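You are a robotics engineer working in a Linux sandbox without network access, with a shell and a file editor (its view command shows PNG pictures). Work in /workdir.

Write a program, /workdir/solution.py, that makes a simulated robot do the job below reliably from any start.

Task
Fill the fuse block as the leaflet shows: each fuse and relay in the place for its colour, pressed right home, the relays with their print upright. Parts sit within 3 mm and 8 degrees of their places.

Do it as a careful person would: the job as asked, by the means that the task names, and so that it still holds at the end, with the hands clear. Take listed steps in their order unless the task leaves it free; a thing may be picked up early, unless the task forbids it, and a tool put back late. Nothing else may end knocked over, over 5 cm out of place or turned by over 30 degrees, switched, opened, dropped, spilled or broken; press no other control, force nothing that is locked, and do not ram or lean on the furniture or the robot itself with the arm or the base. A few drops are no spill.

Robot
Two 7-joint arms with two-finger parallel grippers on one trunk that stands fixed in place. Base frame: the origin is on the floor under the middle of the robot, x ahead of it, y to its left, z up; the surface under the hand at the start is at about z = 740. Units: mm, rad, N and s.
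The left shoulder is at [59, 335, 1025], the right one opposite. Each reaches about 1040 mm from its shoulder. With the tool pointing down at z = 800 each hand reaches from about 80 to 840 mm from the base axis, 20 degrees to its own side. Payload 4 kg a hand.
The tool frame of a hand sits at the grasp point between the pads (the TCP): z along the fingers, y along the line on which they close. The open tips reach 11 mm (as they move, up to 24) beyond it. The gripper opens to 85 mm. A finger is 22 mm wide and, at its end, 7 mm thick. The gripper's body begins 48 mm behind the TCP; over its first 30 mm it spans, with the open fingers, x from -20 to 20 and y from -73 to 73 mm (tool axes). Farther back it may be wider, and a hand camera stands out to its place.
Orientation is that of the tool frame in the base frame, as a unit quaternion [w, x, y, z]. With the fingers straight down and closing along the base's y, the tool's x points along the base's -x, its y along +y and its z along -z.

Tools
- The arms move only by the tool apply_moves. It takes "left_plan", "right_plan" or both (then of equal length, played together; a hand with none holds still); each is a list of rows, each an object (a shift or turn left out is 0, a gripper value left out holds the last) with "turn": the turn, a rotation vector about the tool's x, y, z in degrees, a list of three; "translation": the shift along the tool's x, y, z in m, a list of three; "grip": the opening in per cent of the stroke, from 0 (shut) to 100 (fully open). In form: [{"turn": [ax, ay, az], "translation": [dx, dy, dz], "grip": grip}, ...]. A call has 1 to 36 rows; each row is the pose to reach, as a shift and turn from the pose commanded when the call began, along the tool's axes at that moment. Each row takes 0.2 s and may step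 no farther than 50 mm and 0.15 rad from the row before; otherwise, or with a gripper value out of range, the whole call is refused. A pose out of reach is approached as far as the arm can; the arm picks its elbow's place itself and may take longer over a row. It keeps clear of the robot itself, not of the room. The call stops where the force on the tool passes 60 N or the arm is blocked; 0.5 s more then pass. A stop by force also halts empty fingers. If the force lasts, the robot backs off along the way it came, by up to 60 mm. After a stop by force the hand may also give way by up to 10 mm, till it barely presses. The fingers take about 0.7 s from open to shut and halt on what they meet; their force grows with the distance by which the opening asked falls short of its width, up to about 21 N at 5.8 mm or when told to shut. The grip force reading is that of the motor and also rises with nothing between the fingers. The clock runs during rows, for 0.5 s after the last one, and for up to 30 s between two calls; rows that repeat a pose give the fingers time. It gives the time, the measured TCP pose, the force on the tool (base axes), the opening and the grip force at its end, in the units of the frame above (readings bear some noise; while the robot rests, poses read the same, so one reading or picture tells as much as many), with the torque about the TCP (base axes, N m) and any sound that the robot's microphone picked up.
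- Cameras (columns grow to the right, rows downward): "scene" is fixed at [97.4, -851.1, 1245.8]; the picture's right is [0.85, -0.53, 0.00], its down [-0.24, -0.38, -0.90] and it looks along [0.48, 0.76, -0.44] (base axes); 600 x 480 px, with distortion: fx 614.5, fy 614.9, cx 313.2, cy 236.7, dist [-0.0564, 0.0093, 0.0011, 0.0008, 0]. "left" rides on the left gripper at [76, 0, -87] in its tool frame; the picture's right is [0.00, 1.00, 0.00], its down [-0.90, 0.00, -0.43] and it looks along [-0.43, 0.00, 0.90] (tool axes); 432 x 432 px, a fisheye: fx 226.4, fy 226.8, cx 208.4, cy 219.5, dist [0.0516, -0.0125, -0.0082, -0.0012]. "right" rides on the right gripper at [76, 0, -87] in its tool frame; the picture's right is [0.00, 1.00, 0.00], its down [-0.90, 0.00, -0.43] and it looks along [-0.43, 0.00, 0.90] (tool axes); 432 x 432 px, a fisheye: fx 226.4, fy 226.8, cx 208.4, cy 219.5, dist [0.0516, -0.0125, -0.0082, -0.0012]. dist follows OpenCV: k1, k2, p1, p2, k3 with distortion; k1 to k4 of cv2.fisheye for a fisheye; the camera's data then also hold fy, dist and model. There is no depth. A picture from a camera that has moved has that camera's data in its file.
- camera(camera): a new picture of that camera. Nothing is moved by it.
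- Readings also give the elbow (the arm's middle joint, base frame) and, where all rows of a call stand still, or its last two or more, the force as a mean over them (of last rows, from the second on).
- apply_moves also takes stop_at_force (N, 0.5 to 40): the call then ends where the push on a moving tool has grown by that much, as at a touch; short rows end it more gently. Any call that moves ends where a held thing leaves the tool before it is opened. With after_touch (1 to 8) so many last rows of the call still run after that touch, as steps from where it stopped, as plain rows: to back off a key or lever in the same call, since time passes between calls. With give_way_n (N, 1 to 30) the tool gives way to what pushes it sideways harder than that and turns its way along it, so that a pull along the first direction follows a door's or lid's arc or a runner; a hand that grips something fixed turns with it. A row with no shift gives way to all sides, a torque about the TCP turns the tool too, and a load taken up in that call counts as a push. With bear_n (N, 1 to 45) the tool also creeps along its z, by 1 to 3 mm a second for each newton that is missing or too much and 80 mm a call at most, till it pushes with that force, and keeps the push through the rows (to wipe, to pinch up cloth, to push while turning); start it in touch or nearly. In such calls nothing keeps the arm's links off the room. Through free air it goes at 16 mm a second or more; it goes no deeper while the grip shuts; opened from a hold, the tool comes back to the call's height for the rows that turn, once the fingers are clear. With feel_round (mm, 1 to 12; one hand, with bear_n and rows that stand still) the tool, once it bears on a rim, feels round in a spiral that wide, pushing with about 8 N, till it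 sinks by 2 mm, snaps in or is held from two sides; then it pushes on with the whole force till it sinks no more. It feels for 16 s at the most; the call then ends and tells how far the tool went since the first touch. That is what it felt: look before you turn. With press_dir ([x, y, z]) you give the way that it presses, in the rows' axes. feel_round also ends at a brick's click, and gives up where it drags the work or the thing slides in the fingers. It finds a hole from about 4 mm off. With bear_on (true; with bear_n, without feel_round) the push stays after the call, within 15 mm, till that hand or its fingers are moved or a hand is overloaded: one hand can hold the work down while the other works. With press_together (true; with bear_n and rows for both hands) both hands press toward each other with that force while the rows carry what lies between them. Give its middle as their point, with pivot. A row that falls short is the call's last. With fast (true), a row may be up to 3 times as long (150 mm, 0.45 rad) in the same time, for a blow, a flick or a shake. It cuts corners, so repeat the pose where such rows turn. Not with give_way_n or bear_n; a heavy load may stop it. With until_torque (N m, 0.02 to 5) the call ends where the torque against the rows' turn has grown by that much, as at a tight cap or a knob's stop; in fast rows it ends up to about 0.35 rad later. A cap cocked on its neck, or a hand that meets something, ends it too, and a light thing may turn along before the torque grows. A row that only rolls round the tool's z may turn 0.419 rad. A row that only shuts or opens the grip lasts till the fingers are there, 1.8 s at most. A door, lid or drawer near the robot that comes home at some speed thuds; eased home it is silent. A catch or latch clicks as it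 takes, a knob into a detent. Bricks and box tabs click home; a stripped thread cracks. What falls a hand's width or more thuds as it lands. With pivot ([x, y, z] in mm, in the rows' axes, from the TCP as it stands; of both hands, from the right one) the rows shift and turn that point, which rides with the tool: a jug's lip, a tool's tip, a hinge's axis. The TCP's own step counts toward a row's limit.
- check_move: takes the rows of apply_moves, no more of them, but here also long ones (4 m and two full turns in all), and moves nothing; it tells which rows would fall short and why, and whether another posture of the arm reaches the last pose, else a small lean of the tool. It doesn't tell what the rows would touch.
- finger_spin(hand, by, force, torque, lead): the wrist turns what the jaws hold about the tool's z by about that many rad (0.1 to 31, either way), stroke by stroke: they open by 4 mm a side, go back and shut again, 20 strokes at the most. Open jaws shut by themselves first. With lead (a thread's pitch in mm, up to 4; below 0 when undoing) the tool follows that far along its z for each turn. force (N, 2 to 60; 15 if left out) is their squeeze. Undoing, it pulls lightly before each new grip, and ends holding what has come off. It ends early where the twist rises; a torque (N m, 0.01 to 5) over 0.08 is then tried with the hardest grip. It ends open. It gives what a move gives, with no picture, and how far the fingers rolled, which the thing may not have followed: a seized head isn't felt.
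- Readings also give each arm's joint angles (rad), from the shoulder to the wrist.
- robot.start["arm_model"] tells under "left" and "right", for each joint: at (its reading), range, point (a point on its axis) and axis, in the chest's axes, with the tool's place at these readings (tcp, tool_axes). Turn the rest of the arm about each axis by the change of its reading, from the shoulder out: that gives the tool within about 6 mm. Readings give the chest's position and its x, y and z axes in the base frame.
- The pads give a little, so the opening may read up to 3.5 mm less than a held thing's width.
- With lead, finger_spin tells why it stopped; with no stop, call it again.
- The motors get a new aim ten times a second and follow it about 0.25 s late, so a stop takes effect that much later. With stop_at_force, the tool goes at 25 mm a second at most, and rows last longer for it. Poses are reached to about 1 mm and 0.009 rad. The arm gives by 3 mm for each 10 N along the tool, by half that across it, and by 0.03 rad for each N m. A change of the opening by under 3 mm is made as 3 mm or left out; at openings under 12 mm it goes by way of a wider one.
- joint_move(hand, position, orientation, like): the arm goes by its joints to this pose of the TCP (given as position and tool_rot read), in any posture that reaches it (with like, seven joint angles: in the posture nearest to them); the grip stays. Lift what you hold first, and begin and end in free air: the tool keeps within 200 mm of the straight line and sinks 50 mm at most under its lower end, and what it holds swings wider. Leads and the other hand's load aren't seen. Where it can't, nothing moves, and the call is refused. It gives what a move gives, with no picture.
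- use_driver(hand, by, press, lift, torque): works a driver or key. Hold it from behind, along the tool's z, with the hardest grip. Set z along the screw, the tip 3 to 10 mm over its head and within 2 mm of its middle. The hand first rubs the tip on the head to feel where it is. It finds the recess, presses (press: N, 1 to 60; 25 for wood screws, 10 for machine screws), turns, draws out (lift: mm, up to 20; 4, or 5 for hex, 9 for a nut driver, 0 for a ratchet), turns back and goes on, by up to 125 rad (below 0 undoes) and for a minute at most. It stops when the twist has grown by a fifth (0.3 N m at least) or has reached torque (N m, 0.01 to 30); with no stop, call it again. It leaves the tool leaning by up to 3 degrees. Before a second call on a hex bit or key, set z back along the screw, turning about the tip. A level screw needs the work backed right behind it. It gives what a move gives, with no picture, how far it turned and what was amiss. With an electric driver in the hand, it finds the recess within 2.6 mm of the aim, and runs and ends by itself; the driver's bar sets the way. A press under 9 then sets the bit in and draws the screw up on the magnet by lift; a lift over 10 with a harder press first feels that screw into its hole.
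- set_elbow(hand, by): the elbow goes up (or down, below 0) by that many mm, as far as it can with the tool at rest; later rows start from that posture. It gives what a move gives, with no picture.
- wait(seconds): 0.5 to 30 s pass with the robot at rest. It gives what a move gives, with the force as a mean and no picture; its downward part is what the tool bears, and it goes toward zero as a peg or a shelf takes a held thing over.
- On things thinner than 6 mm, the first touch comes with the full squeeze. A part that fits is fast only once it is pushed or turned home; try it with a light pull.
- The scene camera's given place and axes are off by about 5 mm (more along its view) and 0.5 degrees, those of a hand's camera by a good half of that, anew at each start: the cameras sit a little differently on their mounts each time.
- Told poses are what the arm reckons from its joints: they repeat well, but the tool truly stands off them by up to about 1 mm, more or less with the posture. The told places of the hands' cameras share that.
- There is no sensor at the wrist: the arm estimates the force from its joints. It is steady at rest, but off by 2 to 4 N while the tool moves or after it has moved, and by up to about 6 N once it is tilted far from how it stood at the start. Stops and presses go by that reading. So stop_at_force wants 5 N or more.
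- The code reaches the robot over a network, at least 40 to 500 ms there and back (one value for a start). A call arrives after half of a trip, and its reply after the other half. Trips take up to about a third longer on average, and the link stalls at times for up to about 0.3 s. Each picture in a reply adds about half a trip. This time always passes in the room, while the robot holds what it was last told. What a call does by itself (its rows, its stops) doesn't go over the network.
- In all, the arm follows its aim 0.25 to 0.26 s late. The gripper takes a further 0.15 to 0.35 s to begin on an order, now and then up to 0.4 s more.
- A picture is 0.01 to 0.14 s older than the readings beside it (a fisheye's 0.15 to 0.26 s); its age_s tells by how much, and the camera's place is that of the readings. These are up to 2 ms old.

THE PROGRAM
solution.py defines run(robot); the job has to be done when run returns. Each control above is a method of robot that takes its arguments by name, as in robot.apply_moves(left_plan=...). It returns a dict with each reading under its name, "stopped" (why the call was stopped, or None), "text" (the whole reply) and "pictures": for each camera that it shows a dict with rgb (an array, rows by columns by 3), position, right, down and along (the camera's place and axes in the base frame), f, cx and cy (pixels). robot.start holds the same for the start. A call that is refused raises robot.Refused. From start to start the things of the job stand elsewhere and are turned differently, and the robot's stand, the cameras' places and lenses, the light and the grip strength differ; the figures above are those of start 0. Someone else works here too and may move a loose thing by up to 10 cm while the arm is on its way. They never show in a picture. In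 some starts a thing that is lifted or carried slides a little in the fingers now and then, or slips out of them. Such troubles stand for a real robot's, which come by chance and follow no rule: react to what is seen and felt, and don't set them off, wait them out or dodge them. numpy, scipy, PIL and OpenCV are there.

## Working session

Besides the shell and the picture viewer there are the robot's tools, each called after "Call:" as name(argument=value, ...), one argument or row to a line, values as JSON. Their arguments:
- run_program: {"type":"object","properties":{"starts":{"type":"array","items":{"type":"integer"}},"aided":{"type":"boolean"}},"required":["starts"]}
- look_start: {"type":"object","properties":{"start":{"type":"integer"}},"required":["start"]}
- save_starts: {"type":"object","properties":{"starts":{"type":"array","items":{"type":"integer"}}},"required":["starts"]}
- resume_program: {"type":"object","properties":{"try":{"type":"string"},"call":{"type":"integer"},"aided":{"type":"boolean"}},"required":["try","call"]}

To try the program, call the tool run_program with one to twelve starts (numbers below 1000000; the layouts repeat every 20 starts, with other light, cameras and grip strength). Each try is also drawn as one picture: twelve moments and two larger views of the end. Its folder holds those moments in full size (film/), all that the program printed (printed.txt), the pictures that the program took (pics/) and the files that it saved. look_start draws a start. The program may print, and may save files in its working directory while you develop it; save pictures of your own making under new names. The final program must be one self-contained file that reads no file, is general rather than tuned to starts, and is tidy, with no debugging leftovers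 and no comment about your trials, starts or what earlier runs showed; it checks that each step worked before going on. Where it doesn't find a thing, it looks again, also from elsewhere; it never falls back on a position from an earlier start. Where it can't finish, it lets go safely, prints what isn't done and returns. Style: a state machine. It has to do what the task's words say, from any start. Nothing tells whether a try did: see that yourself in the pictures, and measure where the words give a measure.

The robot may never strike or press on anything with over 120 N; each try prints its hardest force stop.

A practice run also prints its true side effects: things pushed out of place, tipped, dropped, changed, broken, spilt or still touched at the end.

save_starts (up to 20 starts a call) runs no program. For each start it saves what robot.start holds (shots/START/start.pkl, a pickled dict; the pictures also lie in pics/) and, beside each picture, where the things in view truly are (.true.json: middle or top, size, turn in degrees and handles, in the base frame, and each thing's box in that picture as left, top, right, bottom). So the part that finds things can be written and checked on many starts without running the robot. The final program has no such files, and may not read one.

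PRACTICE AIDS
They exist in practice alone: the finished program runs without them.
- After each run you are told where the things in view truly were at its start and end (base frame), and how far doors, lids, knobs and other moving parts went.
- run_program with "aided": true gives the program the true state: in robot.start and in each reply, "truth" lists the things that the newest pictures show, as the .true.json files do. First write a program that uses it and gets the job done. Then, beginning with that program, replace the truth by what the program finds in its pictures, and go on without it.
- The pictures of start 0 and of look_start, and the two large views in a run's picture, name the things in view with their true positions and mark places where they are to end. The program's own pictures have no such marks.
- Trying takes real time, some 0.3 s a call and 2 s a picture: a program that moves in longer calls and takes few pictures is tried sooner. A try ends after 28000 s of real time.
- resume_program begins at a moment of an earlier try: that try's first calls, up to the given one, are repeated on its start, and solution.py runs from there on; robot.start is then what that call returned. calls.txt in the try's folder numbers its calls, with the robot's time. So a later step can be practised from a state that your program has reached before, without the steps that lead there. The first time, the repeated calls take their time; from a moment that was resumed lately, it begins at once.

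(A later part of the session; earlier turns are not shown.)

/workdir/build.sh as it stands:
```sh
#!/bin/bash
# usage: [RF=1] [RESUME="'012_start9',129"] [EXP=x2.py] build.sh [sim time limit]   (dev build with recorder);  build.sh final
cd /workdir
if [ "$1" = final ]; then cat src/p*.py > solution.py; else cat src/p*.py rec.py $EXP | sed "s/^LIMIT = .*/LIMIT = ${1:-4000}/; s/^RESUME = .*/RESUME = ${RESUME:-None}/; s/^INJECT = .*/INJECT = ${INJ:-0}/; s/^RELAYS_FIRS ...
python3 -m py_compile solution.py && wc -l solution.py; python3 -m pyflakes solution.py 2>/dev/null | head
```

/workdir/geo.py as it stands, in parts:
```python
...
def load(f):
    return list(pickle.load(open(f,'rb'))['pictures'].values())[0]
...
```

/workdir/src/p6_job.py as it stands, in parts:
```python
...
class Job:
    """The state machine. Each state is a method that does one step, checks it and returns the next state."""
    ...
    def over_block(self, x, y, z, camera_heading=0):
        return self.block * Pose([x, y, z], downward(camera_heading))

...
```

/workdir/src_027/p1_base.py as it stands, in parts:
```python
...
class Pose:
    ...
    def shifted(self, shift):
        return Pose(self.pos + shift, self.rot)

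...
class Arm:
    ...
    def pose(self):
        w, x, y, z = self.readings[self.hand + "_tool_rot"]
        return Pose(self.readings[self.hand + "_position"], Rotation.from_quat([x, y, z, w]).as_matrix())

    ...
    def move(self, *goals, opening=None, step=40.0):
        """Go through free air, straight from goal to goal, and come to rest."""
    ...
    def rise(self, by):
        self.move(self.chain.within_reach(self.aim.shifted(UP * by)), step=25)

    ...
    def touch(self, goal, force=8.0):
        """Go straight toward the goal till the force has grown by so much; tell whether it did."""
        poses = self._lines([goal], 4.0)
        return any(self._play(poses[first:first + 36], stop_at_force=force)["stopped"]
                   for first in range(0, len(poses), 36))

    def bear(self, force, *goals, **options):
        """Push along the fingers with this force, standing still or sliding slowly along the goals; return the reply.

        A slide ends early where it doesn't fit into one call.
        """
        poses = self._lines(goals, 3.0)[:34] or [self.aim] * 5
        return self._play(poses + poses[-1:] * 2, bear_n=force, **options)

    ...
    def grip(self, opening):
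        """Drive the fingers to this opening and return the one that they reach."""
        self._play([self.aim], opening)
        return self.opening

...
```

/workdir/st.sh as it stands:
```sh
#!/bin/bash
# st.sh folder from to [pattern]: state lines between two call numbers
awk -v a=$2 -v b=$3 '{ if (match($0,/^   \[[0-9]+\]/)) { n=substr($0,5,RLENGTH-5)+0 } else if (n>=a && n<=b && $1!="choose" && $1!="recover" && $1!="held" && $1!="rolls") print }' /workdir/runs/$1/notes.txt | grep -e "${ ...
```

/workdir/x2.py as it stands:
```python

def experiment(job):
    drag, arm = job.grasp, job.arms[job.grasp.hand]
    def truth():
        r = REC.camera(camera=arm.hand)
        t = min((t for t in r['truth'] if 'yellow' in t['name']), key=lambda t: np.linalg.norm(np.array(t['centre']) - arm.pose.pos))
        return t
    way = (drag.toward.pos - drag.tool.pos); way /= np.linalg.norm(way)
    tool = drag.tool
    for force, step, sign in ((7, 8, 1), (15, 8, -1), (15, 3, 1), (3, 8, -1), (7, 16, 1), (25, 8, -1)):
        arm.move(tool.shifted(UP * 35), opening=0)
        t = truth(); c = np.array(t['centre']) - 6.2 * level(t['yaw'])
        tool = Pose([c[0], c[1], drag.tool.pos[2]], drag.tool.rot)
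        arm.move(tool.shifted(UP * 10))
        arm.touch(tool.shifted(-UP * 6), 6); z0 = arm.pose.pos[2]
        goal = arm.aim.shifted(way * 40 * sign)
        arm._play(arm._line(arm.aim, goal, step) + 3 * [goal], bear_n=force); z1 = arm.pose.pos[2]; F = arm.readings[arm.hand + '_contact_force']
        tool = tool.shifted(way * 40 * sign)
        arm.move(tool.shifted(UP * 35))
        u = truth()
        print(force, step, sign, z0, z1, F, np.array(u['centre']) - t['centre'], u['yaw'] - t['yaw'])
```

Call:
run_program(
  starts=[40,41,42,43,44,45,46,47,48,49,50,51],
)

```text
start 40: the program ran to its end; ended at 1345 s after 720 calls; force stops 0; side effects: none; picture: runs/027_start40/film.png
truly, at the start (base frame, mm): orange fuse middle [540.0, 180.0, 765.0], turned 90.0 degrees; yellow fuse middle [440.0, 180.0, 765.0], turned 90.0 degrees; red fuse middle [636.0, 140.0, 744.0], turned -15.0 degrees; green fuse middle [440.0, 252.0, 765.0], turned 90.0 degrees; blue fuse middle [704.0, 238.0, 744.0], turned -7.0 degrees; green fuse middle [550.0, 46.0, 747.0], turned 12.0 degrees; blue fuse middle [494.0, 196.0, 744.0], turned 58.0 degrees; yellow fuse middle [410.0, 21.0, 744.0], turned -35.0 degrees; orange fuse middle [468.0, 44.0, 749.0], turned 117.0 degrees; red fuse middle [685.0, 166.0, 744.0], turned -41.0 degrees; grey relay middle [485.0, -404.0, 754.0], turned 78.0 degrees; white relay middle [368.0, -383.0, 754.0], turned 104.0 degrees; white relay middle [618.0, -419.0, 754.0], turned -148.0 degrees; grey relay middle [532.0, -303.0, 754.0], turned 77.0 degrees; fuse leaflet middle [724.0, -142.0, 873.0], turned -91.0 degrees; fuse stand middle [540.0, 180.0, 750.0], turned -90.0 degrees
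truly, at the end (base frame, mm): orange fuse middle [500.0, -95.0, 778.0], turned 90.0 degrees; yellow fuse middle [500.0, -64.0, 778.0], turned 90.0 degrees; red fuse middle [500.0, -126.0, 778.0], turned 90.0 degrees; green fuse middle [500.0, -2.0, 778.0], turned 90.0 degrees; blue fuse middle [500.0, -33.0, 778.0], turned 90.0 degrees; green fuse middle [558.0, -95.0, 778.0], turned 90.0 degrees; blue fuse middle [558.0, -126.0, 779.0], turned 90.0 degrees; yellow fuse middle [558.0, -33.0, 778.0], turned 90.0 degrees; orange fuse middle [558.0, -2.0, 778.0], turned 90.0 degrees; red fuse middle [558.0, -64.0, 778.0], turned 90.0 degrees; grey relay middle [558.0, -176.0, 782.0], turned 90.0 degrees; white relay middle [558.0, -230.0, 782.0], turned 90.0 degrees; white relay middle [500.0, -176.0, 782.0], turned 90.0 degrees; grey relay middle [500.0, -230.0, 782.0], turned 90.0 degrees; fuse stand middle [440.0, 180.0, 750.0], turned -90.0 degrees; relay stand middle [440.0, -405.0, 750.0], turned -90.0 degrees
to fill: 2 yellow, 8 yellow, 0 green, 10 green, 3 orange, 7 orange, 4 red, 9 red, 1 blue, 11 blue, 6 grey, 12 grey, 5 white, 13 white
approach: the red fuse isn't where it was
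done: every socket is filled
calls 720 sim 1344.7 real 2343 cpu 144

start 41: the program ran to its end; ended at 1520 s after 640 calls; force stops 1, the hardest at 60 N; side effects: none; picture: runs/027_start41/film.png
truly, at the start (base frame, mm): orange fuse middle [540.0, 280.0, 765.0], turned 90.0 degrees; yellow fuse middle [454.0, 406.0, 744.0], turned 150.0 degrees; red fuse middle [501.0, 180.0, 744.0], turned 111.0 degrees; green fuse middle [522.0, 500.0, 744.0], turned 142.0 degrees; blue fuse middle [637.0, 371.0, 744.0], turned 68.0 degrees; green fuse middle [382.0, 194.0, 744.0], turned 176.0 degrees; blue fuse middle [354.0, 372.0, 744.0], turned -79.0 degrees; yellow fuse middle [380.0, 248.0, 744.0], turned 61.0 degrees; orange fuse middle [375.0, 300.0, 744.0], turned 0.0 degrees; red fuse middle [489.0, 380.0, 744.0], turned 13.0 degrees; grey relay middle [462.0, -316.0, 754.0], turned 20.0 degrees; white relay middle [352.0, -193.0, 754.0], turned -63.0 degrees; white relay middle [614.0, -304.0, 754.0], turned -38.0 degrees; grey relay middle [522.0, -217.0, 754.0], turned -39.0 degrees; fuse stand middle [540.0, 280.0, 750.0], turned -90.0 degrees; fuse stand middle [440.0, 280.0, 750.0], turned -90.0 degrees
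truly, at the end (base frame, mm): orange fuse middle [500.0, 5.0, 778.0], turned 90.0 degrees; yellow fuse middle [558.0, 67.0, 778.0], turned 90.0 degrees; red fuse middle [558.0, 36.0, 778.0], turned 90.0 degrees; green fuse middle [558.0, 5.0, 778.0], turned 90.0 degrees; blue fuse middle [558.0, -26.0, 778.0], turned 90.0 degrees; green fuse middle [500.0, 98.0, 778.0], turned 90.0 degrees; blue fuse middle [500.0, 67.0, 778.0], turned 90.0 degrees; yellow fuse middle [500.0, 36.0, 778.0], turned 90.0 degrees; orange fuse middle [558.0, 98.0, 778.0], turned 90.0 degrees; red fuse middle [500.0, -26.0, 778.0], turned 90.0 degrees; grey relay middle [558.0, -76.0, 782.0], turned 90.0 degrees; white relay middle [500.0, -76.0, 782.0], turned 90.0 degrees; white relay middle [558.0, -130.0, 782.0], turned 90.0 degrees; grey relay middle [500.0, -130.0, 782.0], turned 90.0 degrees; fuse stand middle [440.0, 280.0, 750.0], turned -90.0 degrees; fuse stand middle [540.0, 280.0, 750.0], turned -90.0 degrees
find_block: the right arm was stopped: stopped in row 1 (right hand): the force on the tool passed its limit at 60 N (the readings are from after the stop); the commanded pose is now the measured one
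to fill: 2 yellow, 8 yellow, 0 green, 10 green, 3 orange, 7 orange, 4 red, 9 red, 1 blue, 11 blue, 6 grey, 12 grey, 5 white, 13 white
pick: the fingers shut to 0.0 mm on the green fuse
done: every socket is filled
calls 640 sim 1519.8 real 2282 cpu 99

start 42: the program ran to its end; ended at 1124 s after 535 calls; force stops 0; side effects: none; picture: runs/027_start42/film.png
truly, at the start (base frame, mm): orange fuse middle [550.0, 241.0, 765.0], turned 90.0 degrees; yellow fuse middle [331.0, 346.0, 744.0], turned 114.0 degrees; red fuse middle [550.0, 169.0, 765.0], turned 90.0 degrees; green fuse middle [575.0, 461.0, 744.0], turned -12.0 degrees; blue fuse middle [550.0, 313.0, 765.0], turned 90.0 degrees; green fuse middle [550.0, 205.0, 765.0], turned 90.0 degrees; blue fuse middle [340.0, 435.0, 744.0], turned 163.0 degrees; yellow fuse middle [351.0, 162.0, 744.0], turned 15.0 degrees; orange fuse middle [384.0, 210.0, 744.0], turned -86.0 degrees; red fuse middle [634.0, 329.0, 744.0], turned 163.0 degrees; grey relay middle [397.0, -317.0, 768.0], turned -18.0 degrees; white relay middle [421.0, -185.0, 754.0], turned 139.0 degrees; white relay middle [608.0, -316.0, 754.0], turned -86.0 degrees; grey relay middle [483.0, -191.0, 754.0], turned -136.0 degrees; fuse stand middle [440.0, 280.0, 750.0], turned -90.0 degrees; relay stand middle [540.0, -255.0, 750.0], turned -88.0 degrees
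truly, at the end (base frame, mm): orange fuse middle [500.0, 5.0, 778.0], turned 90.0 degrees; yellow fuse middle [558.0, 67.0, 778.0], turned 90.0 degrees; red fuse middle [500.0, -26.0, 778.0], turned 90.0 degrees; green fuse middle [558.0, 5.0, 778.0], turned 90.0 degrees; blue fuse middle [500.0, 67.0, 778.0], turned 90.0 degrees; green fuse middle [500.0, 98.0, 778.0], turned 90.0 degrees; blue fuse middle [558.0, -26.0, 778.0], turned 90.0 degrees; yellow fuse middle [500.0, 36.0, 778.0], turned 90.0 degrees; orange fuse middle [558.0, 98.0, 779.0], turned 90.0 degrees; red fuse middle [558.0, 36.0, 778.0], turned 90.0 degrees; grey relay middle [500.0, -130.0, 782.0], turned 90.0 degrees; white relay middle [500.0, -76.0, 782.0], turned 90.0 degrees; white relay middle [558.0, -130.0, 782.0], turned 90.0 degrees; grey relay middle [558.0, -76.0, 782.0], turned 90.0 degrees; relay stand middle [410.0, -342.0, 750.0], turned -69.0 degrees; fuse stand middle [440.0, 280.0, 750.0], turned -90.0 degrees
to fill: 2 yellow, 8 yellow, 0 green, 10 green, 3 orange, 7 orange, 4 red, 9 red, 1 blue, 11 blue, 6 grey, 12 grey, 5 white, 13 white
done: every socket is filled
calls 535 sim 1123.5 real 1817 cpu 86

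start 43: the program ran to its end; ended at 1329 s after 662 calls; force stops 0; side effects: none; picture: runs/027_start43/film.png
truly, at the start (base frame, mm): orange fuse middle [499.0, 259.0, 744.0], turned 79.0 degrees; yellow fuse middle [359.0, 226.0, 744.0], turned 86.0 degrees; red fuse middle [617.0, 203.0, 744.0], turned -59.0 degrees; green fuse middle [432.0, 384.0, 744.0], turned -12.0 degrees; blue fuse middle [566.0, 364.0, 744.0], turned 56.0 degrees; green fuse middle [566.0, 210.0, 765.0], turned 95.0 degrees; blue fuse middle [370.0, 318.0, 744.0], turned -45.0 degrees; yellow fuse middle [412.0, 32.0, 744.0], turned 131.0 degrees; orange fuse middle [344.0, 89.0, 744.0], turned -93.0 degrees; red fuse middle [508.0, 410.0, 744.0], turned -136.0 degrees; grey relay middle [368.0, -419.0, 754.0], turned 34.0 degrees; white relay middle [364.0, -263.0, 754.0], turned -126.0 degrees; white relay middle [580.0, -468.0, 754.0], turned 146.0 degrees; grey relay middle [510.0, -254.0, 754.0], turned 66.0 degrees; fuse stand middle [440.0, 230.0, 750.0], turned -90.0 degrees; fuse stand middle [563.0, 246.0, 750.0], turned -85.0 degrees
truly, at the end (base frame, mm): orange fuse middle [558.0, 48.0, 778.0], turned 90.0 degrees; yellow fuse middle [500.0, -14.0, 778.0], turned 90.0 degrees; red fuse middle [558.0, -14.0, 778.0], turned 90.0 degrees; green fuse middle [558.0, -45.0, 778.0], turned 90.0 degrees; blue fuse middle [558.0, -76.0, 778.0], turned 90.0 degrees; green fuse middle [500.0, 48.0, 778.0], turned 90.0 degrees; blue fuse middle [500.0, 17.0, 778.0], turned 90.0 degrees; yellow fuse middle [558.0, 17.0, 778.0], turned 90.0 degrees; orange fuse middle [500.0, -45.0, 778.0], turned 90.0 degrees; red fuse middle [500.0, -76.0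, 778.0], turned 90.0 degrees; grey relay middle [500.0, -180.0, 782.0], turned 90.0 degrees; white relay middle [558.0, -180.0, 781.0], turned 90.0 degrees; white relay middle [500.0, -126.0, 782.0], turned 90.0 degrees; grey relay middle [558.0, -126.0, 782.0], turned 90.0 degrees; fuse stand middle [440.0, 230.0, 750.0], turned -90.0 degrees; relay stand middle [440.0, -355.0, 750.0], turned -90.0 degrees
to fill: 2 yellow, 8 yellow, 0 green, 10 green, 3 orange, 7 orange, 4 red, 9 red, 1 blue, 11 blue, 6 grey, 12 grey, 5 white, 13 white
done: every socket is filled
calls 662 sim 1329.0 real 2234 cpu 101

start 44: the program ran to its end; ended at 1674 s after 837 calls; force stops 0; side effects: none; picture: runs/027_start44/film.png
truly, at the start (base frame, mm): orange fuse middle [590.0, 180.0, 765.0], turned 90.0 degrees; yellow fuse middle [404.0, 144.0, 744.0], turned -58.0 degrees; red fuse middle [551.0, 50.0, 747.0], turned 140.0 degrees; green fuse middle [403.0, 252.0, 744.0], turned 124.0 degrees; blue fuse middle [612.0, 325.0, 744.0], turned 5.0 degrees; green fuse middle [543.0, 140.0, 744.0], turned -102.0 degrees; blue fuse middle [448.0, 182.0, 744.0], turned 82.0 degrees; yellow fuse middle [440.0, -58.0, 744.0], turned -16.0 degrees; orange fuse middle [404.0, 74.0, 744.0], turned -101.0 degrees; red fuse middle [543.0, 183.0, 744.0], turned -171.0 degrees; grey relay middle [444.0, -429.0, 754.0], turned -88.0 degrees; white relay middle [445.0, -302.0, 754.0], turned 146.0 degrees; white relay middle [550.0, -497.0, 754.0], turned 173.0 degrees; grey relay middle [729.0, -414.0, 754.0], turned -167.0 degrees; fuse stand middle [490.0, 180.0, 750.0], turned -90.0 degrees; fuse stand middle [590.0, 180.0, 750.0], turned -90.0 degrees
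truly, at the end (base frame, mm): orange fuse middle [550.0, -95.0, 778.0], turned 90.0 degrees; yellow fuse middle [608.0, -33.0, 778.0], turned 90.0 degrees; red fuse middle [608.0, -64.0, 778.0], turned 90.0 degrees; green fuse middle [550.0, -2.0, 778.0], turned 90.0 degrees; blue fuse middle [608.0, -126.0, 778.0], turned 90.0 degrees; green fuse middle [608.0, -95.0, 778.0], turned 90.0 degrees; blue fuse middle [550.0, -33.0, 778.0], turned 90.0 degrees; yellow fuse middle [550.0, -64.0, 778.0], turned -90.0 degrees; orange fuse middle [608.0, -2.0, 778.0], turned 90.0 degrees; red fuse middle [550.0, -126.0, 778.0], turned 90.0 degrees; grey relay middle [608.0, -176.0, 782.0], turned 90.0 degrees; white relay middle [550.0, -176.0, 781.0], turned 90.0 degrees; white relay middle [608.0, -230.0, 782.0], turned 90.0 degrees; grey relay middle [550.0, -230.0, 782.0], turned 90.0 degrees; fuse stand middle [490.0, 180.0, 750.0], turned -90.0 degrees; relay stand middle [490.0, -405.0, 750.0], turned -90.0 degrees
to fill: 2 yellow, 8 yellow, 0 green, 10 green, 3 orange, 7 orange, 4 red, 9 red, 1 blue, 11 blue, 6 grey, 12 grey, 5 white, 13 white
pick: the fingers shut to 0.0 mm on the yellow fuse
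drag: the fingers slid off the red fuse
done: every socket is filled
calls 837 sim 1673.8 real 2628 cpu 163

start 45: the program ran to its end; ended at 1726 s after 692 calls; force stops 0; side effects: none; picture: runs/027_start45/film.png
truly, at the start (base frame, mm): orange fuse middle [602.0, 295.0, 744.0], turned 174.0 degrees; yellow fuse middle [308.0, 203.0, 744.0], turned 96.0 degrees; red fuse middle [535.0, 166.0, 744.0], turned 146.0 degrees; green fuse middle [293.0, 347.0, 744.0], turned -115.0 degrees; blue fuse middle [436.0, 353.0, 744.0], turned -154.0 degrees; green fuse middle [590.0, 231.0, 744.0], turned -159.0 degrees; blue fuse middle [376.0, 138.0, 744.0], turned 72.0 degrees; yellow fuse middle [408.0, 169.0, 744.0], turned -15.0 degrees; orange fuse middle [434.0, 230.0, 744.0], turned -178.0 degrees; red fuse middle [646.0, 348.0, 744.0], turned 106.0 degrees; grey relay middle [450.0, -421.0, 754.0], turned 135.0 degrees; white relay middle [315.0, -268.0, 768.0], turned 87.0 degrees; white relay middle [576.0, -302.0, 754.0], turned -74.0 degrees; grey relay middle [505.0, -218.0, 754.0], turned 87.0 degrees; fuse stand middle [490.0, 280.0, 750.0], turned -90.0 degrees; fuse stand middle [390.0, 280.0, 750.0], turned -90.0 degrees
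truly, at the end (base frame, mm): orange fuse middle [508.0, 98.0, 778.0], turned 90.0 degrees; yellow fuse middle [450.0, 36.0, 778.0], turned 90.0 degrees; red fuse middle [508.0, 36.0, 778.0], turned 90.0 degrees; green fuse middle [508.0, 5.0, 778.0], turned -90.0 degrees; blue fuse middle [450.0, 67.0, 778.0], turned 90.0 degrees; green fuse middle [450.0, 98.0, 778.0], turned 90.0 degrees; blue fuse middle [508.0, -26.0, 778.0], turned 90.0 degrees; yellow fuse middle [508.0, 67.0, 778.0], turned -90.0 degrees; orange fuse middle [450.0, 5.0, 778.0], turned 90.0 degrees; red fuse middle [450.0, -26.0, 778.0], turned 90.0 degrees; grey relay middle [508.0, -76.0, 782.0], turned 90.0 degrees; white relay middle [450.0, -76.0, 782.0], turned 90.0 degrees; white relay middle [508.0, -130.0, 782.0], turned 90.0 degrees; grey relay middle [450.0, -130.0, 782.0], turned 90.0 degrees; fuse stand middle [389.0, 280.0, 750.0], turned -90.0 degrees; relay stand middle [313.0, -300.0, 750.0], turned -93.0 degrees
to fill: 2 yellow, 8 yellow, 0 green, 10 green, 3 orange, 7 orange, 4 red, 9 red, 1 blue, 11 blue, 6 grey, 12 grey, 5 white, 13 white
hand_over: the part has slipped out of the fingers
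no blue fuse is known that can be taken
done: every socket is filled
calls 692 sim 1725.3 real 2678 cpu 104

start 46: the program ran to its end; ended at 1556 s after 616 calls; force stops 0; side effects: none; picture: runs/027_start46/film.png
truly, at the start (base frame, mm): orange fuse middle [490.0, 280.0, 765.0], turned 90.0 degrees; yellow fuse middle [390.0, 280.0, 765.0], turned 90.0 degrees; red fuse middle [477.0, 153.0, 748.0], turned 90.0 degrees; green fuse middle [347.0, 356.0, 744.0], turned -93.0 degrees; blue fuse middle [659.0, 310.0, 744.0], turned -136.0 degrees; green fuse middle [548.0, 226.0, 744.0], turned -135.0 degrees; blue fuse middle [436.0, 296.0, 744.0], turned -86.0 degrees; yellow fuse middle [311.0, 227.0, 744.0], turned 104.0 degrees; orange fuse middle [340.0, 91.0, 744.0], turned 166.0 degrees; red fuse middle [592.0, 300.0, 744.0], turned -84.0 degrees; grey relay middle [300.0, -204.0, 768.0], turned 57.0 degrees; white relay middle [440.0, -183.0, 754.0], turned 13.0 degrees; white relay middle [584.0, -329.0, 754.0], turned -111.0 degrees; grey relay middle [575.0, -274.0, 754.0], turned 21.0 degrees; fuse stand middle [490.0, 280.0, 750.0], turned -90.0 degrees; fuse stand middle [390.0, 280.0, 750.0], turned -90.0 degrees
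truly, at the end (base frame, mm): orange fuse middle [450.0, 5.0, 778.0], turned 90.0 degrees; yellow fuse middle [450.0, 36.0, 778.0], turned 90.0 degrees; red fuse middle [508.0, 36.0, 778.0], turned 90.0 degrees; green fuse middle [508.0, 5.0, 778.0], turned 90.0 degrees; blue fuse middle [450.0, 67.0, 778.0], turned 90.0 degrees; green fuse middle [450.0, 98.0, 778.0], turned 90.0 degrees; blue fuse middle [508.0, -26.0, 778.0], turned 90.0 degrees; yellow fuse middle [508.0, 67.0, 778.0], turned 90.0 degrees; orange fuse middle [508.0, 98.0, 778.0], turned 90.0 degrees; red fuse middle [450.0, -26.0, 778.0], turned 90.0 degrees; grey relay middle [450.0, -130.0, 782.0], turned 90.0 degrees; white relay middle [508.0, -130.0, 782.0], turned 90.0 degrees; white relay middle [450.0, -76.0, 782.0], turned 90.0 degrees; grey relay middle [508.0, -76.0, 782.0], turned 90.0 degrees; fuse stand middle [390.0, 280.0, 750.0], turned -90.0 degrees; fuse stand middle [490.0, 280.0, 750.0], turned -90.0 degrees
to fill: 2 yellow, 8 yellow, 0 green, 10 green, 3 orange, 7 orange, 4 red, 9 red, 1 blue, 11 blue, 6 grey, 12 grey, 5 white, 13 white
done: every socket is filled
calls 616 sim 1555.3 real 2411 cpu 102

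start 47: the program ran to its end; ended at 1226 s after 601 calls; force stops 0; side effects: none; picture: runs/027_start47/film.png
truly, at the start (base frame, mm): orange fuse middle [537.0, 373.0, 744.0], turned 128.0 degrees; yellow fuse middle [410.0, 319.0, 744.0], turned -114.0 degrees; red fuse middle [535.0, 309.0, 744.0], turned 178.0 degrees; green fuse middle [489.0, 435.0, 746.0], turned 95.0 degrees; blue fuse middle [695.0, 353.0, 744.0], turned 176.0 degrees; green fuse middle [641.0, 245.0, 744.0], turned 169.0 degrees; blue fuse middle [490.0, 366.0, 765.0], turned 90.0 degrees; yellow fuse middle [422.0, 259.0, 744.0], turned -82.0 degrees; orange fuse middle [471.0, 113.0, 744.0], turned -44.0 degrees; red fuse middle [590.0, 366.0, 765.0], turned 90.0 degrees; grey relay middle [436.0, -297.0, 754.0], turned 34.0 degrees; white relay middle [437.0, -127.0, 754.0], turned 38.0 degrees; white relay middle [569.0, -262.0, 754.0], turned 62.0 degrees; grey relay middle [576.0, -168.0, 754.0], turned -17.0 degrees; fuse stand middle [490.0, 330.0, 750.0], turned -90.0 degrees; fuse stand middle [590.0, 330.0, 750.0], turned -90.0 degrees
truly, at the end (base frame, mm): orange fuse middle [550.0, 55.0, 778.0], turned 90.0 degrees; yellow fuse middle [608.0, 117.0, 778.0], turned -90.0 degrees; red fuse middle [608.0, 86.0, 778.0], turned 90.0 degrees; green fuse middle [608.0, 55.0, 778.0], turned 90.0 degrees; blue fuse middle [608.0, 24.0, 778.0], turned 90.0 degrees; green fuse middle [550.0, 148.0, 778.0], turned 90.0 degrees; blue fuse middle [550.0, 117.0, 778.0], turned 90.0 degrees; yellow fuse middle [550.0, 86.0, 778.0], turned 90.0 degrees; orange fuse middle [608.0, 148.0, 778.0], turned -90.0 degrees; red fuse middle [550.0, 24.0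, 778.0], turned 90.0 degrees; grey relay middle [550.0, -80.0, 782.0], turned 90.0 degrees; white relay middle [550.0, -26.0, 782.0], turned 90.0 degrees; white relay middle [608.0, -80.0, 782.0], turned 90.0 degrees; grey relay middle [608.0, -26.0, 782.0], turned 90.0 degrees; fuse stand middle [490.0, 330.0, 750.0], turned -90.0 degrees; relay stand middle [521.0, -280.0, 750.0], turned -73.0 degrees
to fill: 2 yellow, 8 yellow, 0 green, 10 green, 3 orange, 7 orange, 4 red, 9 red, 1 blue, 11 blue, 6 grey, 12 grey, 5 white, 13 white
done: every socket is filled
calls 601 sim 1226.3 real 2047 cpu 102

start 48: the program ran to its end; ended at 1302 s after 724 calls; force stops 0; side effects: none; picture: runs/027_start48/film.png
truly, at the start (base frame, mm): orange fuse middle [681.0, 242.0, 744.0], turned -116.0 degrees; yellow fuse middle [400.0, 244.0, 744.0], turned 1.0 degrees; red fuse middle [545.0, 165.0, 744.0], turned -9.0 degrees; green fuse middle [400.0, 330.0, 744.0], turned -72.0 degrees; blue fuse middle [597.0, 322.0, 744.0], turned 165.0 degrees; green fuse middle [590.0, 144.0, 765.0], turned 90.0 degrees; blue fuse middle [471.0, 346.0, 744.0], turned 126.0 degrees; yellow fuse middle [462.0, -3.0, 744.0], turned 31.0 degrees; orange fuse middle [447.0, 150.0, 744.0], turned -95.0 degrees; red fuse middle [533.0, 321.0, 744.0], turned 160.0 degrees; grey relay middle [422.0, -412.0, 754.0], turned 100.0 degrees; white relay middle [520.0, -295.0, 754.0], turned -11.0 degrees; white relay middle [660.0, -467.0, 768.0], turned 121.0 degrees; grey relay middle [653.0, -374.0, 754.0], turned -57.0 degrees; fuse stand middle [490.0, 180.0, 750.0], turned -90.0 degrees; fuse stand middle [590.0, 180.0, 750.0], turned -90.0 degrees
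truly, at the end (base frame, mm): orange fuse middle [550.0, -95.0, 778.0], turned 90.0 degrees; yellow fuse middle [550.0, -64.0, 778.0], turned 90.0 degrees; red fuse middle [608.0, -64.0, 778.0], turned 90.0 degrees; green fuse middle [608.0, -95.0, 778.0], turned -90.0 degrees; blue fuse middle [550.0, -33.0, 778.0], turned 90.0 degrees; green fuse middle [550.0, -2.0, 778.0], turned 90.0 degrees; blue fuse middle [608.0, -126.0, 778.0], turned 90.0 degrees; yellow fuse middle [608.0, -33.0, 778.0], turned -90.0 degrees; orange fuse middle [608.0, -2.0, 778.0], turned 90.0 degrees; red fuse middle [550.0, -126.0, 778.0], turned 90.0 degrees; grey relay middle [550.0, -230.0, 781.0], turned 90.0 degrees; white relay middle [608.0, -230.0, 782.0], turned 90.0 degrees; white relay middle [550.0, -176.0, 782.0], turned 90.0 degrees; grey relay middle [608.0, -176.0, 782.0], turned 90.0 degrees; fuse stand middle [490.0, 180.0, 750.0], turned -90.0 degrees; relay stand middle [490.0, -405.0, 750.0], turned -90.0 degrees
to fill: 2 yellow, 8 yellow, 0 green, 10 green, 3 orange, 7 orange, 4 red, 9 red, 1 blue, 11 blue, 6 grey, 12 grey, 5 white, 13 white
hand_over: the part has slipped out of the fingers
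pick: the part has slipped out of the fingers
done: every socket is filled
calls 724 sim 1301.7 real 2158 cpu 125

start 49: the program ran to its end; ended at 1293 s after 661 calls; force stops 0; side effects: none; picture: runs/027_start49/film.png
truly, at the start (base frame, mm): orange fuse middle [625.0, 320.0, 765.0], turned 96.0 degrees; yellow fuse middle [447.0, 261.0, 744.0], turned 81.0 degrees; red fuse middle [701.0, 326.0, 744.0], turned -74.0 degrees; green fuse middle [458.0, 305.0, 744.0], turned -117.0 degrees; blue fuse middle [634.0, 520.0, 744.0], turned -177.0 degrees; green fuse middle [629.0, 284.0, 765.0], turned 96.0 degrees; blue fuse middle [444.0, 376.0, 744.0], turned -74.0 degrees; yellow fuse middle [448.0, 103.0, 744.0], turned 49.0 degrees; orange fuse middle [541.0, 300.0, 765.0], turned 92.0 degrees; red fuse middle [631.0, 449.0, 744.0], turned 90.0 degrees; grey relay middle [579.0, -347.0, 754.0], turned 65.0 degrees; white relay middle [436.0, -99.0, 754.0], turned -150.0 degrees; white relay middle [669.0, -264.0, 768.0], turned -33.0 degrees; grey relay middle [653.0, -145.0, 757.0], turned 15.0 degrees; fuse stand middle [540.0, 336.0, 750.0], turned -88.0 degrees; fuse stand middle [625.0, 320.0, 750.0], turned -84.0 degrees
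truly, at the end (base frame, mm): orange fuse middle [600.0, 55.0, 778.0], turned 90.0 degrees; yellow fuse middle [600.0, 86.0, 779.0], turned 90.0 degrees; red fuse middle [600.0, 24.0, 778.0], turned 90.0 degrees; green fuse middle [658.0, 55.0, 778.0], turned -90.0 degrees; blue fuse middle [658.0, 24.0, 779.0], turned 90.0 degrees; green fuse middle [600.0, 148.0, 778.0], turned 90.0 degrees; blue fuse middle [600.0, 117.0, 778.0], turned 90.0 degrees; yellow fuse middle [658.0, 117.0, 779.0], turned -90.0 degrees; orange fuse middle [658.0, 148.0, 778.0], turned 90.0 degrees; red fuse middle [658.0, 86.0, 778.0], turned -90.0 degrees; grey relay middle [600.0, -80.0, 782.0], turned 90.0 degrees; white relay middle [600.0, -26.0, 781.0], turned 90.0 degrees; white relay middle [658.0, -80.0, 782.0], turned 90.0 degrees; grey relay middle [658.0, -26.0, 782.0], turned 90.0 degrees; fuse stand middle [540.0, 336.0, 750.0], turned -88.0 degrees; fuse stand middle [625.0, 320.0, 750.0], turned -84.0 degrees
to fill: 2 yellow, 8 yellow, 0 green, 10 green, 3 orange, 7 orange, 4 red, 9 red, 1 blue, 11 blue, 6 grey, 12 grey, 5 white, 13 white
lay_down: the part has slipped out of the fingers
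hand_over: the part has slipped out of the fingers
done: every socket is filled
calls 661 sim 1292.5 real 2200 cpu 135

start 50: the program ran to its end; ended at 1182 s after 615 calls; force stops 0; side effects: none; picture: runs/027_start50/film.png
truly, at the start (base frame, mm): orange fuse middle [534.0, 165.0, 744.0], turned 75.0 degrees; yellow fuse middle [439.0, 257.0, 765.0], turned 101.0 degrees; red fuse middle [662.0, 120.0, 744.0], turned 43.0 degrees; green fuse middle [518.0, 324.0, 744.0], turned 83.0 degrees; blue fuse middle [747.0, 243.0, 744.0], turned -178.0 degrees; green fuse middle [692.0, 176.0, 744.0], turned 153.0 degrees; blue fuse middle [432.0, 293.0, 765.0], turned 101.0 degrees; yellow fuse middle [437.0, 13.0, 744.0], turned -40.0 degrees; orange fuse middle [438.0, 104.0, 744.0], turned 91.0 degrees; red fuse middle [590.0, 266.0, 765.0], turned 90.0 degrees; grey relay middle [428.0, -445.0, 754.0], turned -39.0 degrees; white relay middle [449.0, -245.0, 768.0], turned 81.0 degrees; white relay middle [644.0, -397.0, 754.0], turned -169.0 degrees; grey relay middle [580.0, -319.0, 754.0], turned -167.0 degrees; fuse stand middle [439.0, 257.0, 750.0], turned -79.0 degrees; fuse stand middle [590.0, 230.0, 750.0], turned -90.0 degrees
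truly, at the end (base frame, mm): orange fuse middle [608.0, 48.0, 779.0], turned 90.0 degrees; yellow fuse middle [550.0, -14.0, 778.0], turned 90.0 degrees; red fuse middle [608.0, -14.0, 778.0], turned 90.0 degrees; green fuse middle [550.0, 48.0, 778.0], turned 90.0 degrees; blue fuse middle [608.0, -76.0, 778.0], turned 90.0 degrees; green fuse middle [608.0, -45.0, 778.0], turned 90.0 degrees; blue fuse middle [550.0, 17.0, 778.0], turned 90.0 degrees; yellow fuse middle [608.0, 17.0, 778.0], turned 90.0 degrees; orange fuse middle [550.0, -45.0, 778.0], turned 90.0 degrees; red fuse middle [550.0, -76.0, 778.0], turned 90.0 degrees; grey relay middle [550.0, -180.0, 782.0], turned 90.0 degrees; white relay middle [608.0, -180.0, 782.0], turned 90.0 degrees; white relay middle [550.0, -126.0, 782.0], turned 90.0 degrees; grey relay middle [608.0, -126.0, 782.0], turned 90.0 degrees; fuse stand middle [439.0, 257.0, 750.0], turned -79.0 degrees; fuse stand middle [590.0, 230.0, 750.0], turned -90.0 degrees
to fill: 2 yellow, 8 yellow, 0 green, 10 green, 3 orange, 7 orange, 4 red, 9 red, 1 blue, 11 blue, 6 grey, 12 grey, 5 white, 13 white
done: every socket is filled
calls 615 sim 1182.1 real 2064 cpu 100

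start 51: the program ran to its end; ended at 1415 s after 670 calls; force stops 0; side effects: none; picture: runs/027_start51/film.png
truly, at the start (base frame, mm): orange fuse middle [540.0, 280.0, 765.0], turned 90.0 degrees; yellow fuse middle [365.0, 314.0, 744.0], turned 51.0 degrees; red fuse middle [498.0, 254.0, 744.0], turned -72.0 degrees; green fuse middle [551.0, 468.0, 744.0], turned 56.0 degrees; blue fuse middle [709.0, 241.0, 744.0], turned 148.0 degrees; green fuse middle [540.0, 244.0, 765.0], turned 90.0 degrees; blue fuse middle [431.0, 419.0, 744.0], turned 65.0 degrees; yellow fuse middle [361.0, 101.0, 744.0], turned -28.0 degrees; orange fuse middle [380.0, 168.0, 744.0], turned -43.0 degrees; red fuse middle [618.0, 427.0, 744.0], turned 100.0 degrees; grey relay middle [341.0, -301.0, 754.0], turned 83.0 degrees; white relay middle [475.0, -191.0, 754.0], turned 88.0 degrees; white relay middle [575.0, -378.0, 754.0], turned -152.0 degrees; grey relay middle [590.0, -212.0, 754.0], turned -105.0 degrees; relay stand middle [377.0, -259.0, 750.0], turned -71.0 degrees; fuse stand middle [540.0, 280.0, 750.0], turned -90.0 degrees
truly, at the end (base frame, mm): orange fuse middle [558.0, 98.0, 778.0], turned 90.0 degrees; yellow fuse middle [500.0, 36.0, 778.0], turned 90.0 degrees; red fuse middle [558.0, 36.0, 778.0], turned 90.0 degrees; green fuse middle [558.0, 5.0, 778.0], turned 90.0 degrees; blue fuse middle [558.0, -26.0, 778.0], turned 90.0 degrees; green fuse middle [500.0, 98.0, 779.0], turned 90.0 degrees; blue fuse middle [500.0, 67.0, 778.0], turned 90.0 degrees; yellow fuse middle [558.0, 67.0, 778.0], turned 90.0 degrees; orange fuse middle [500.0, 5.0, 778.0], turned 90.0 degrees; red fuse middle [500.0, -26.0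, 778.0], turned 90.0 degrees; grey relay middle [558.0, -76.0, 782.0], turned 90.0 degrees; white relay middle [500.0, -76.0, 782.0], turned 90.0 degrees; white relay middle [558.0, -130.0, 782.0], turned 90.0 degrees; grey relay middle [500.0, -130.0, 782.0], turned 90.0 degrees; fuse stand middle [440.0, 280.0, 750.0], turned -90.0 degrees; relay stand middle [377.0, -259.0, 750.0], turned -71.0 degrees
to fill: 2 yellow, 8 yellow, 0 green, 10 green, 3 orange, 7 orange, 4 red, 9 red, 1 blue, 11 blue, 6 grey, 12 grey, 5 white, 13 white
insert: the part has slipped out of the fingers
approach: the white relay isn't where it was
done: every socket is filled
calls 670 sim 1415.2 real 2297 cpu 115
```

```bash
cd /workdir; grep -n -B8 -A4 "passed its limit" runs/027_start41/notes.txt | cut -c1-260; grep -B8 -A3 "passed its limit" runs/021_start4/notes.txt | cut -c1-260 | head -16; cat t44.py
```

```text
1-find_block t0 n0 
2-   [1] camera left
3-   [2] camera right
4-   [3] joint r 0 t 13.2 p [466.3, -50.9, 913.9] F [-1.2, -1.4, -0.6] op 85.1 q [0.61, 0.56, 0.02, 1.54, -0.02, 1.04, -0.58] 
5-   [4] camera right
6-   [5] apply r 5 t 17.5 p [531.1, -105.8, 823.4] F [-1.7, -0.9, 0.6] op 0.0 q [0.46, 0.73, 0.02, 1.54, -0.02, 0.87, -0.42] 
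7-   [6] apply r 12 stop_at_force t 20.3 p [531.4, -105.7, 798.1] F [-1.4, -0.5, 1.9] op 0.0 q [0.46, 0.78, 0.02, 1.56, -0.02, 0.81, -0.42] stopped in row 9 (right hand): the force on the tool changed by as much as was asked; the commanded pose now lies on the
8:   [7] apply r 3 t 21.4 p [531.8, -105.6, 798.2] F [-1.1, -0.9, 1.9] op 0.0 q [0.46, 0.78, 0.02, 1.56, -0.02, 0.81, -0.42] stopped in row 1 (right hand): the force on the tool passed its limit at 60 N (the readings are from after the stop); the commande
9:TROUBLE the right arm was stopped: stopped in row 1 (right hand): the force on the tool passed its limit at 60 N (the readings are from after the stop); the commanded pose is now the measured one
10-recover t21.4 n7 
11-   [8] apply r 1 t 23.4 p [531.3, -106.9, 798.2] F [0.2, -2.3, 4.1] op 9.3 q [0.46, 0.78, 0.02, 1.56, -0.02, 0.81, -0.42] 
12-   [9] apply r 4 t 25.2 p [531.1, -104.8, 852.5] F [-0.6, -1.5, 0.5] op 9.6 q [0.46, 0.69, 0.03, 1.51, -0.02, 0.93, -0.43] 
13-find_block t25.2 n9 
find_block t0 n0 
   [1] camera left
   [2] camera right
   [3] joint r 0 t 10.8 p [521.9, -150.2, 914.1] F [1.2, 0.2, 0.1] op 85.2 q [0.38, 0.56, 0.01, 1.54, -0.01, 1.04, -0.36] 
   [4] camera right
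   [5] apply r 5 t 14.0 p [580.4, -203.2, 824.3] F [2.6, 0.8, -0.1] op 0.0 q [0.25, 0.76, 0.02, 1.48, -0.01, 0.9, -0.24] 
   [6] apply r 12 stop_at_force t 16.4 p [580.7, -203.2, 798.0] F [1.5, 1.2, 1.7] op 0.0 q [0.25, 0.8, 0.02, 1.5, -0.01, 0.84, -0.23] stopped in row 9 (right hand): the force on the tool changed by as much as was asked; the commanded pose now lies on the row's
   [7] apply r 3 t 17.1 p [580.6, -203.2, 798.0] F [0.9, 0.3, 1.7] op 0.0 q [0.25, 0.8, 0.02, 1.5, -0.01, 0.84, -0.24] stopped in row 1 (right hand): the force on the tool passed its limit at 64 N (the readings are from after the stop); the commande
TROUBLE the right arm was stopped: stopped in row 1 (right hand): the force on the tool passed its limit at 64 N (the readings are from after the stop); the commanded pose is now the measured one
recover t17.1 n7 
   [8] apply r 1 t 18.2 p [581.0, -204.3, 798.1] F [0.9, -1.2, 3.1] op 10.0 q [0.25, 0.8, 0.02, 1.5, -0.01, 0.84, -0.23] 
   [9] apply r 4 t 19.6 p [580.9, -203.3, 852.3] F [0.9, 1.6, -1.0] op 10.0 q [0.25, 0.72, 0.02, 1.46, -0.01, 0.96, -0.24] 
import pickle,glob,re,collections
C=collections.Counter()
for f in sorted(glob.glob('runs/0*_start*/log.pkl')):
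    r=f.split('/')[1]
    if int(r[:3])<12: continue
    try: log=pickle.load(open(f,'rb')); st=pickle.load(open(f.replace('log','states'),'rb'))
    except Exception as e: continue
    try: res=pickle.load(open(f.replace('log.pkl','resume.pkl'),'rb'))
    except: res=None
    R=dict(log[0][2])
    for n,(name,kw,x) in enumerate(log):
        if name=='apply_moves' and 'refused' not in x and (not res or n>res[1]):
            h='left' if 'left_plan' in kw else 'right'
            state=[s[0] for s in st if s[1]<n][-1] if [s for s in st if s[1]<n] else '?'
            kind='bear' if 'bear_n' in kw else 'touch' if 'stop_at_force' in kw else 'move'
            s=x.get('stopped') or ''
            hard='passed its limit' in s
            if R[h+'_opening']<3 and kind!='move': C[state,kind,kw.get('bear_n'),hard]+=1
            if hard: print(r,n,state,kind,kw.get('bear_n'),len(kw[h+'_plan']),'op',R[h+'_opening'],x[h+'_opening'],'F0',R[h+'_contact_force'],'p',R[h+'_position'],x[h+'_position'],re.search(r'row \d+',s).group(),re.search(r'at \d+ N',s).group())
        if name!='camera' and 'refused' not in x: R.update(x)
for k in sorted(C,key=str): print(k,C[k])
```

```bash
cd /workdir && timeout 500 python3 t44.py | cut -c1-220; python3 - <<'E'
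import pickle
for f in ('027_start41','021_start4','027_start42','027_start43'):
    log=pickle.load(open(f'runs/{f}/log.pkl','rb'))
    for n in (5,6,7):
        name,kw,x=log[n]
        print(f,n,{k[6:]:v for k,v in x.items() if k.startswith('right') and k[6:] in('position','contact_force','ft_torque','opening','finger_force')},x['time'],(x.get('stopped') or '')[90:330] if n==6 and f[-2:]=='41' else '')
E
```

```text
013_start19 171 approach bear 25 8 op 0.0 0.0 F0 [2.1, 0.8, 0.0] p [488.1, 370.7, 771.5] [492.4, 351.3, 772.2] row 4 at 60 N
017_start23 8 find_block bear 10.0 7 op 0.0 0.0 F0 [-1.1, -1.8, 1.5] p [530.6, -153.9, 797.8] [531.2, -154.7, 798.0] row 5 at 60 N
018_start25 7 find_block touch None 5 op 0.0 0.0 F0 [0.8, -1.0, 2.6] p [483.1, -99.3, 798.0] [483.0, -98.7, 797.9] row 2 at 60 N
018_start34 334 drag bear 10.0 34 op 0.0 2.1 F0 [-0.3, 0.6, 0.7] p [496.4, 259.6, 775.0] [482.4, 262.2, 774.9] row 9 at 60 N
021_start4 7 find_block move None 3 op 0.0 0.0 F0 [1.5, 1.2, 1.7] p [580.7, -203.2, 798.0] [580.6, -203.2, 798.0] row 1 at 64 N
027_start41 7 find_block move None 3 op 0.0 0.0 F0 [-1.4, -0.5, 1.9] p [531.4, -105.7, 798.1] [531.8, -105.6, 798.2] row 1 at 60 N
('approach', 'bear', 15, False) 2
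('approach', 'bear', 25, True) 1
('approach', 'bear', 3, False) 1
('approach', 'bear', 7, False) 2
('approach', 'touch', None, False) 6
('check_all', 'bear', 36.0, False) 3
('check_all', 'touch', None, False) 5
('drag', 'bear', 10, False) 294
('drag', 'bear', 10.0, True) 1
('drag', 'bear', 7, False) 5
('drag', 'touch', None, False) 350
('find_block', 'bear', 10.0, False) 7
('find_block', 'bear', 10.0, True) 1
('find_block', 'touch', None, False) 87
('find_block', 'touch', None, True) 1
('press', 'bear', 10.0, False) 5
('press', 'bear', 32.0, False) 4
('press', 'bear', 36.0, False) 17
('press', 'touch', None, False) 53
027_start41 5 {'position': [531.1, -105.8, 823.4], 'contact_force': [-1.7, -0.9, 0.6], 'ft_torque': [0.18, -0.32, -0.09], 'opening': 0.0, 'finger_force': 27.1} 17.5 
027_start41 6 {'position': [531.4, -105.7, 798.1], 'contact_force': [-1.4, -0.5, 1.9], 'ft_torque': [-0.04, -0.12, -0.12], 'opening': 0.0, 'finger_force': 26.9} 20.3 commanded pose now lies on the row's line, as far along as the tool got
027_start41 7 {'position': [531.8, -105.6, 798.2], 'contact_force': [-1.1, -0.9, 1.9], 'ft_torque': [0.14, -0.22, 0.02], 'opening': 0.0, 'finger_force': 26.7} 21.4 
021_start4 5 {'position': [580.4, -203.2, 824.3], 'contact_force': [2.6, 0.8, -0.1], 'ft_torque': [-0.14, 0.47, -0.02], 'opening': 0.0, 'finger_force': 27.9} 14.0 
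021_start4 6 {'position': [580.7, -203.2, 798.0], 'contact_force': [1.5, 1.2, 1.7], 'ft_torque': [-0.21, 0.28, 0.06], 'opening': 0.0, 'finger_force': 28.5} 16.4 
021_start4 7 {'position': [580.6, -203.2, 798.0], 'contact_force': [0.9, 0.3, 1.7], 'ft_torque': [-0.15, 0.22, 0.09], 'opening': 0.0, 'finger_force': 27.9} 17.1 
027_start42 5 {'position': [529.2, -100.8, 823.8], 'contact_force': [0.6, 0.7, 0.9], 'ft_torque': [-0.03, 0.04, 0.1], 'opening': 0.0, 'finger_force': 34.4} 16.6 
027_start42 6 {'position': [528.9, -101.2, 797.3], 'contact_force': [1.3, 0.6, 2.3], 'ft_torque': [-0.18, 0.29, 0.2], 'opening': 0.0, 'finger_force': 34.1} 19.1 
027_start42 7 {'position': [528.8, -100.5, 837.1], 'contact_force': [0.8, 1.1, -0.3], 'ft_torque': [-0.12, 0.21, 0.07], 'opening': 0.0, 'finger_force': 33.8} 20.4 Traceback (most recent call last):
  File "<stdin>", line 6, in <module>
KeyError: 'time'
```

```bash
cd /workdir && cat > x9.py <<'E'

_calibrate = Job.calibrate
def calibrate(self):
    arm = self.arms['right']; rng = np.random.default_rng(1); res = collections.defaultdict(list)
    for opening in (0, 4, 0, 4):
        arm.move(self.over_block(0, -83, 50)); arm.grip(20); arm.grip(opening)
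        for k in range(18):
            x, y = rng.uniform(-3, 3), -83 + rng.uniform(-3, 3)
            n0 = len(REC.log)
            try:
                arm.move(self.over_block(x, y, 38))
                arm.touch(self.over_block(x, y, 5), 6); z = arm.pose.pos[2]
                if k % 2: arm.bear(10, arm.aim.shifted([8, 0, 0]))
                arm.rise(12)
            except Trouble: z = 0; arm.aim = arm.pose
            hard = [l[2]['stopped'].split('limit')[1][:9] for l in REC.log[n0:] if 'passed its' in (l[2].get('stopped') or '')]
            res[opening].append((z, hard, arm.opening, arm.squeeze))
    for o, v in res.items():
        zs = [a[0] for a in v if a[0]]
        print(o, 'hard', [a[1] for a in v if a[1]], 'z', np.round(np.percentile(zs, [0, 25, 50, 75, 100]), 1), 'op', v[-1][2:], v[0][2:])
    raise RuntimeError('dev time')
Job.calibrate = calibrate
E
EXP=x9.py ./build.sh; for s in 41 44; do ./st.sh 027_start$s 0 2000 | grep -B4 -A3 "shut to 0.0" | cut -c1-125; done
```

```text
2138 solution.py
verify n203 green s0 at [389.5 194.3 744.6] pins [-10 1 -1] sc 2.68
seated 0 1.18
approach n204 green s10 at [528 497.7 744.6] pins [-8 6 -1] sc 1.92 pass left cost 1.4 op 41.0 h 142
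pick n211 green s10 at [527.7 497.8 744.6] pins [-8 6 -1] sc 2.62 pass left cost 1.4 op 41.0 h 142
TROUBLE the fingers shut to 0.0 mm on the green fuse
search n215 green s10 at [527.7 497.8 744.6] pins [-8 6 -1] sc 2.62
approach n229 green s10 at [612.8 507.3 744.6] pins [-8 6 -1] sc 2.29 pass left cost 1.5 op 41.0 h 142
pick n235 green s10 at [612.7 507.6 744.6] pins [-8 6 -1] sc 2.65 pass left cost 1.5 op 41.0 h 142
verify n122 yellow s2 at [432.9 -55.8 744.7] pins [10 -3 -1] sc 2.63
seated 2 1.7
approach n123 yellow s8 at [401 149.9 744.7] pins [5 -8 -1] sc 2.02 pass left cost 2.1 op 41.0 h -58
pick n129 yellow s8 at [401 149.9 744.7] pins [5 -8 -1] sc 2.72 pass left cost 2.0 op 41.0 h -58
TROUBLE the fingers shut to 0.0 mm on the yellow fuse
search n133 yellow s8 at [401 149.9 744.7] pins [5 -8 -1] sc 2.72
approach n141 yellow s8 at [366.1 195.6 744.7] pins [5 -9 -1] sc 2.40 pass left cost 1.2 op 41.0 h -58
pick n147 yellow s8 at [365.8 195.7 744.7] pins [5 -8 -1] sc 2.67 pass left cost 1.2 op 41.0 h -58
```

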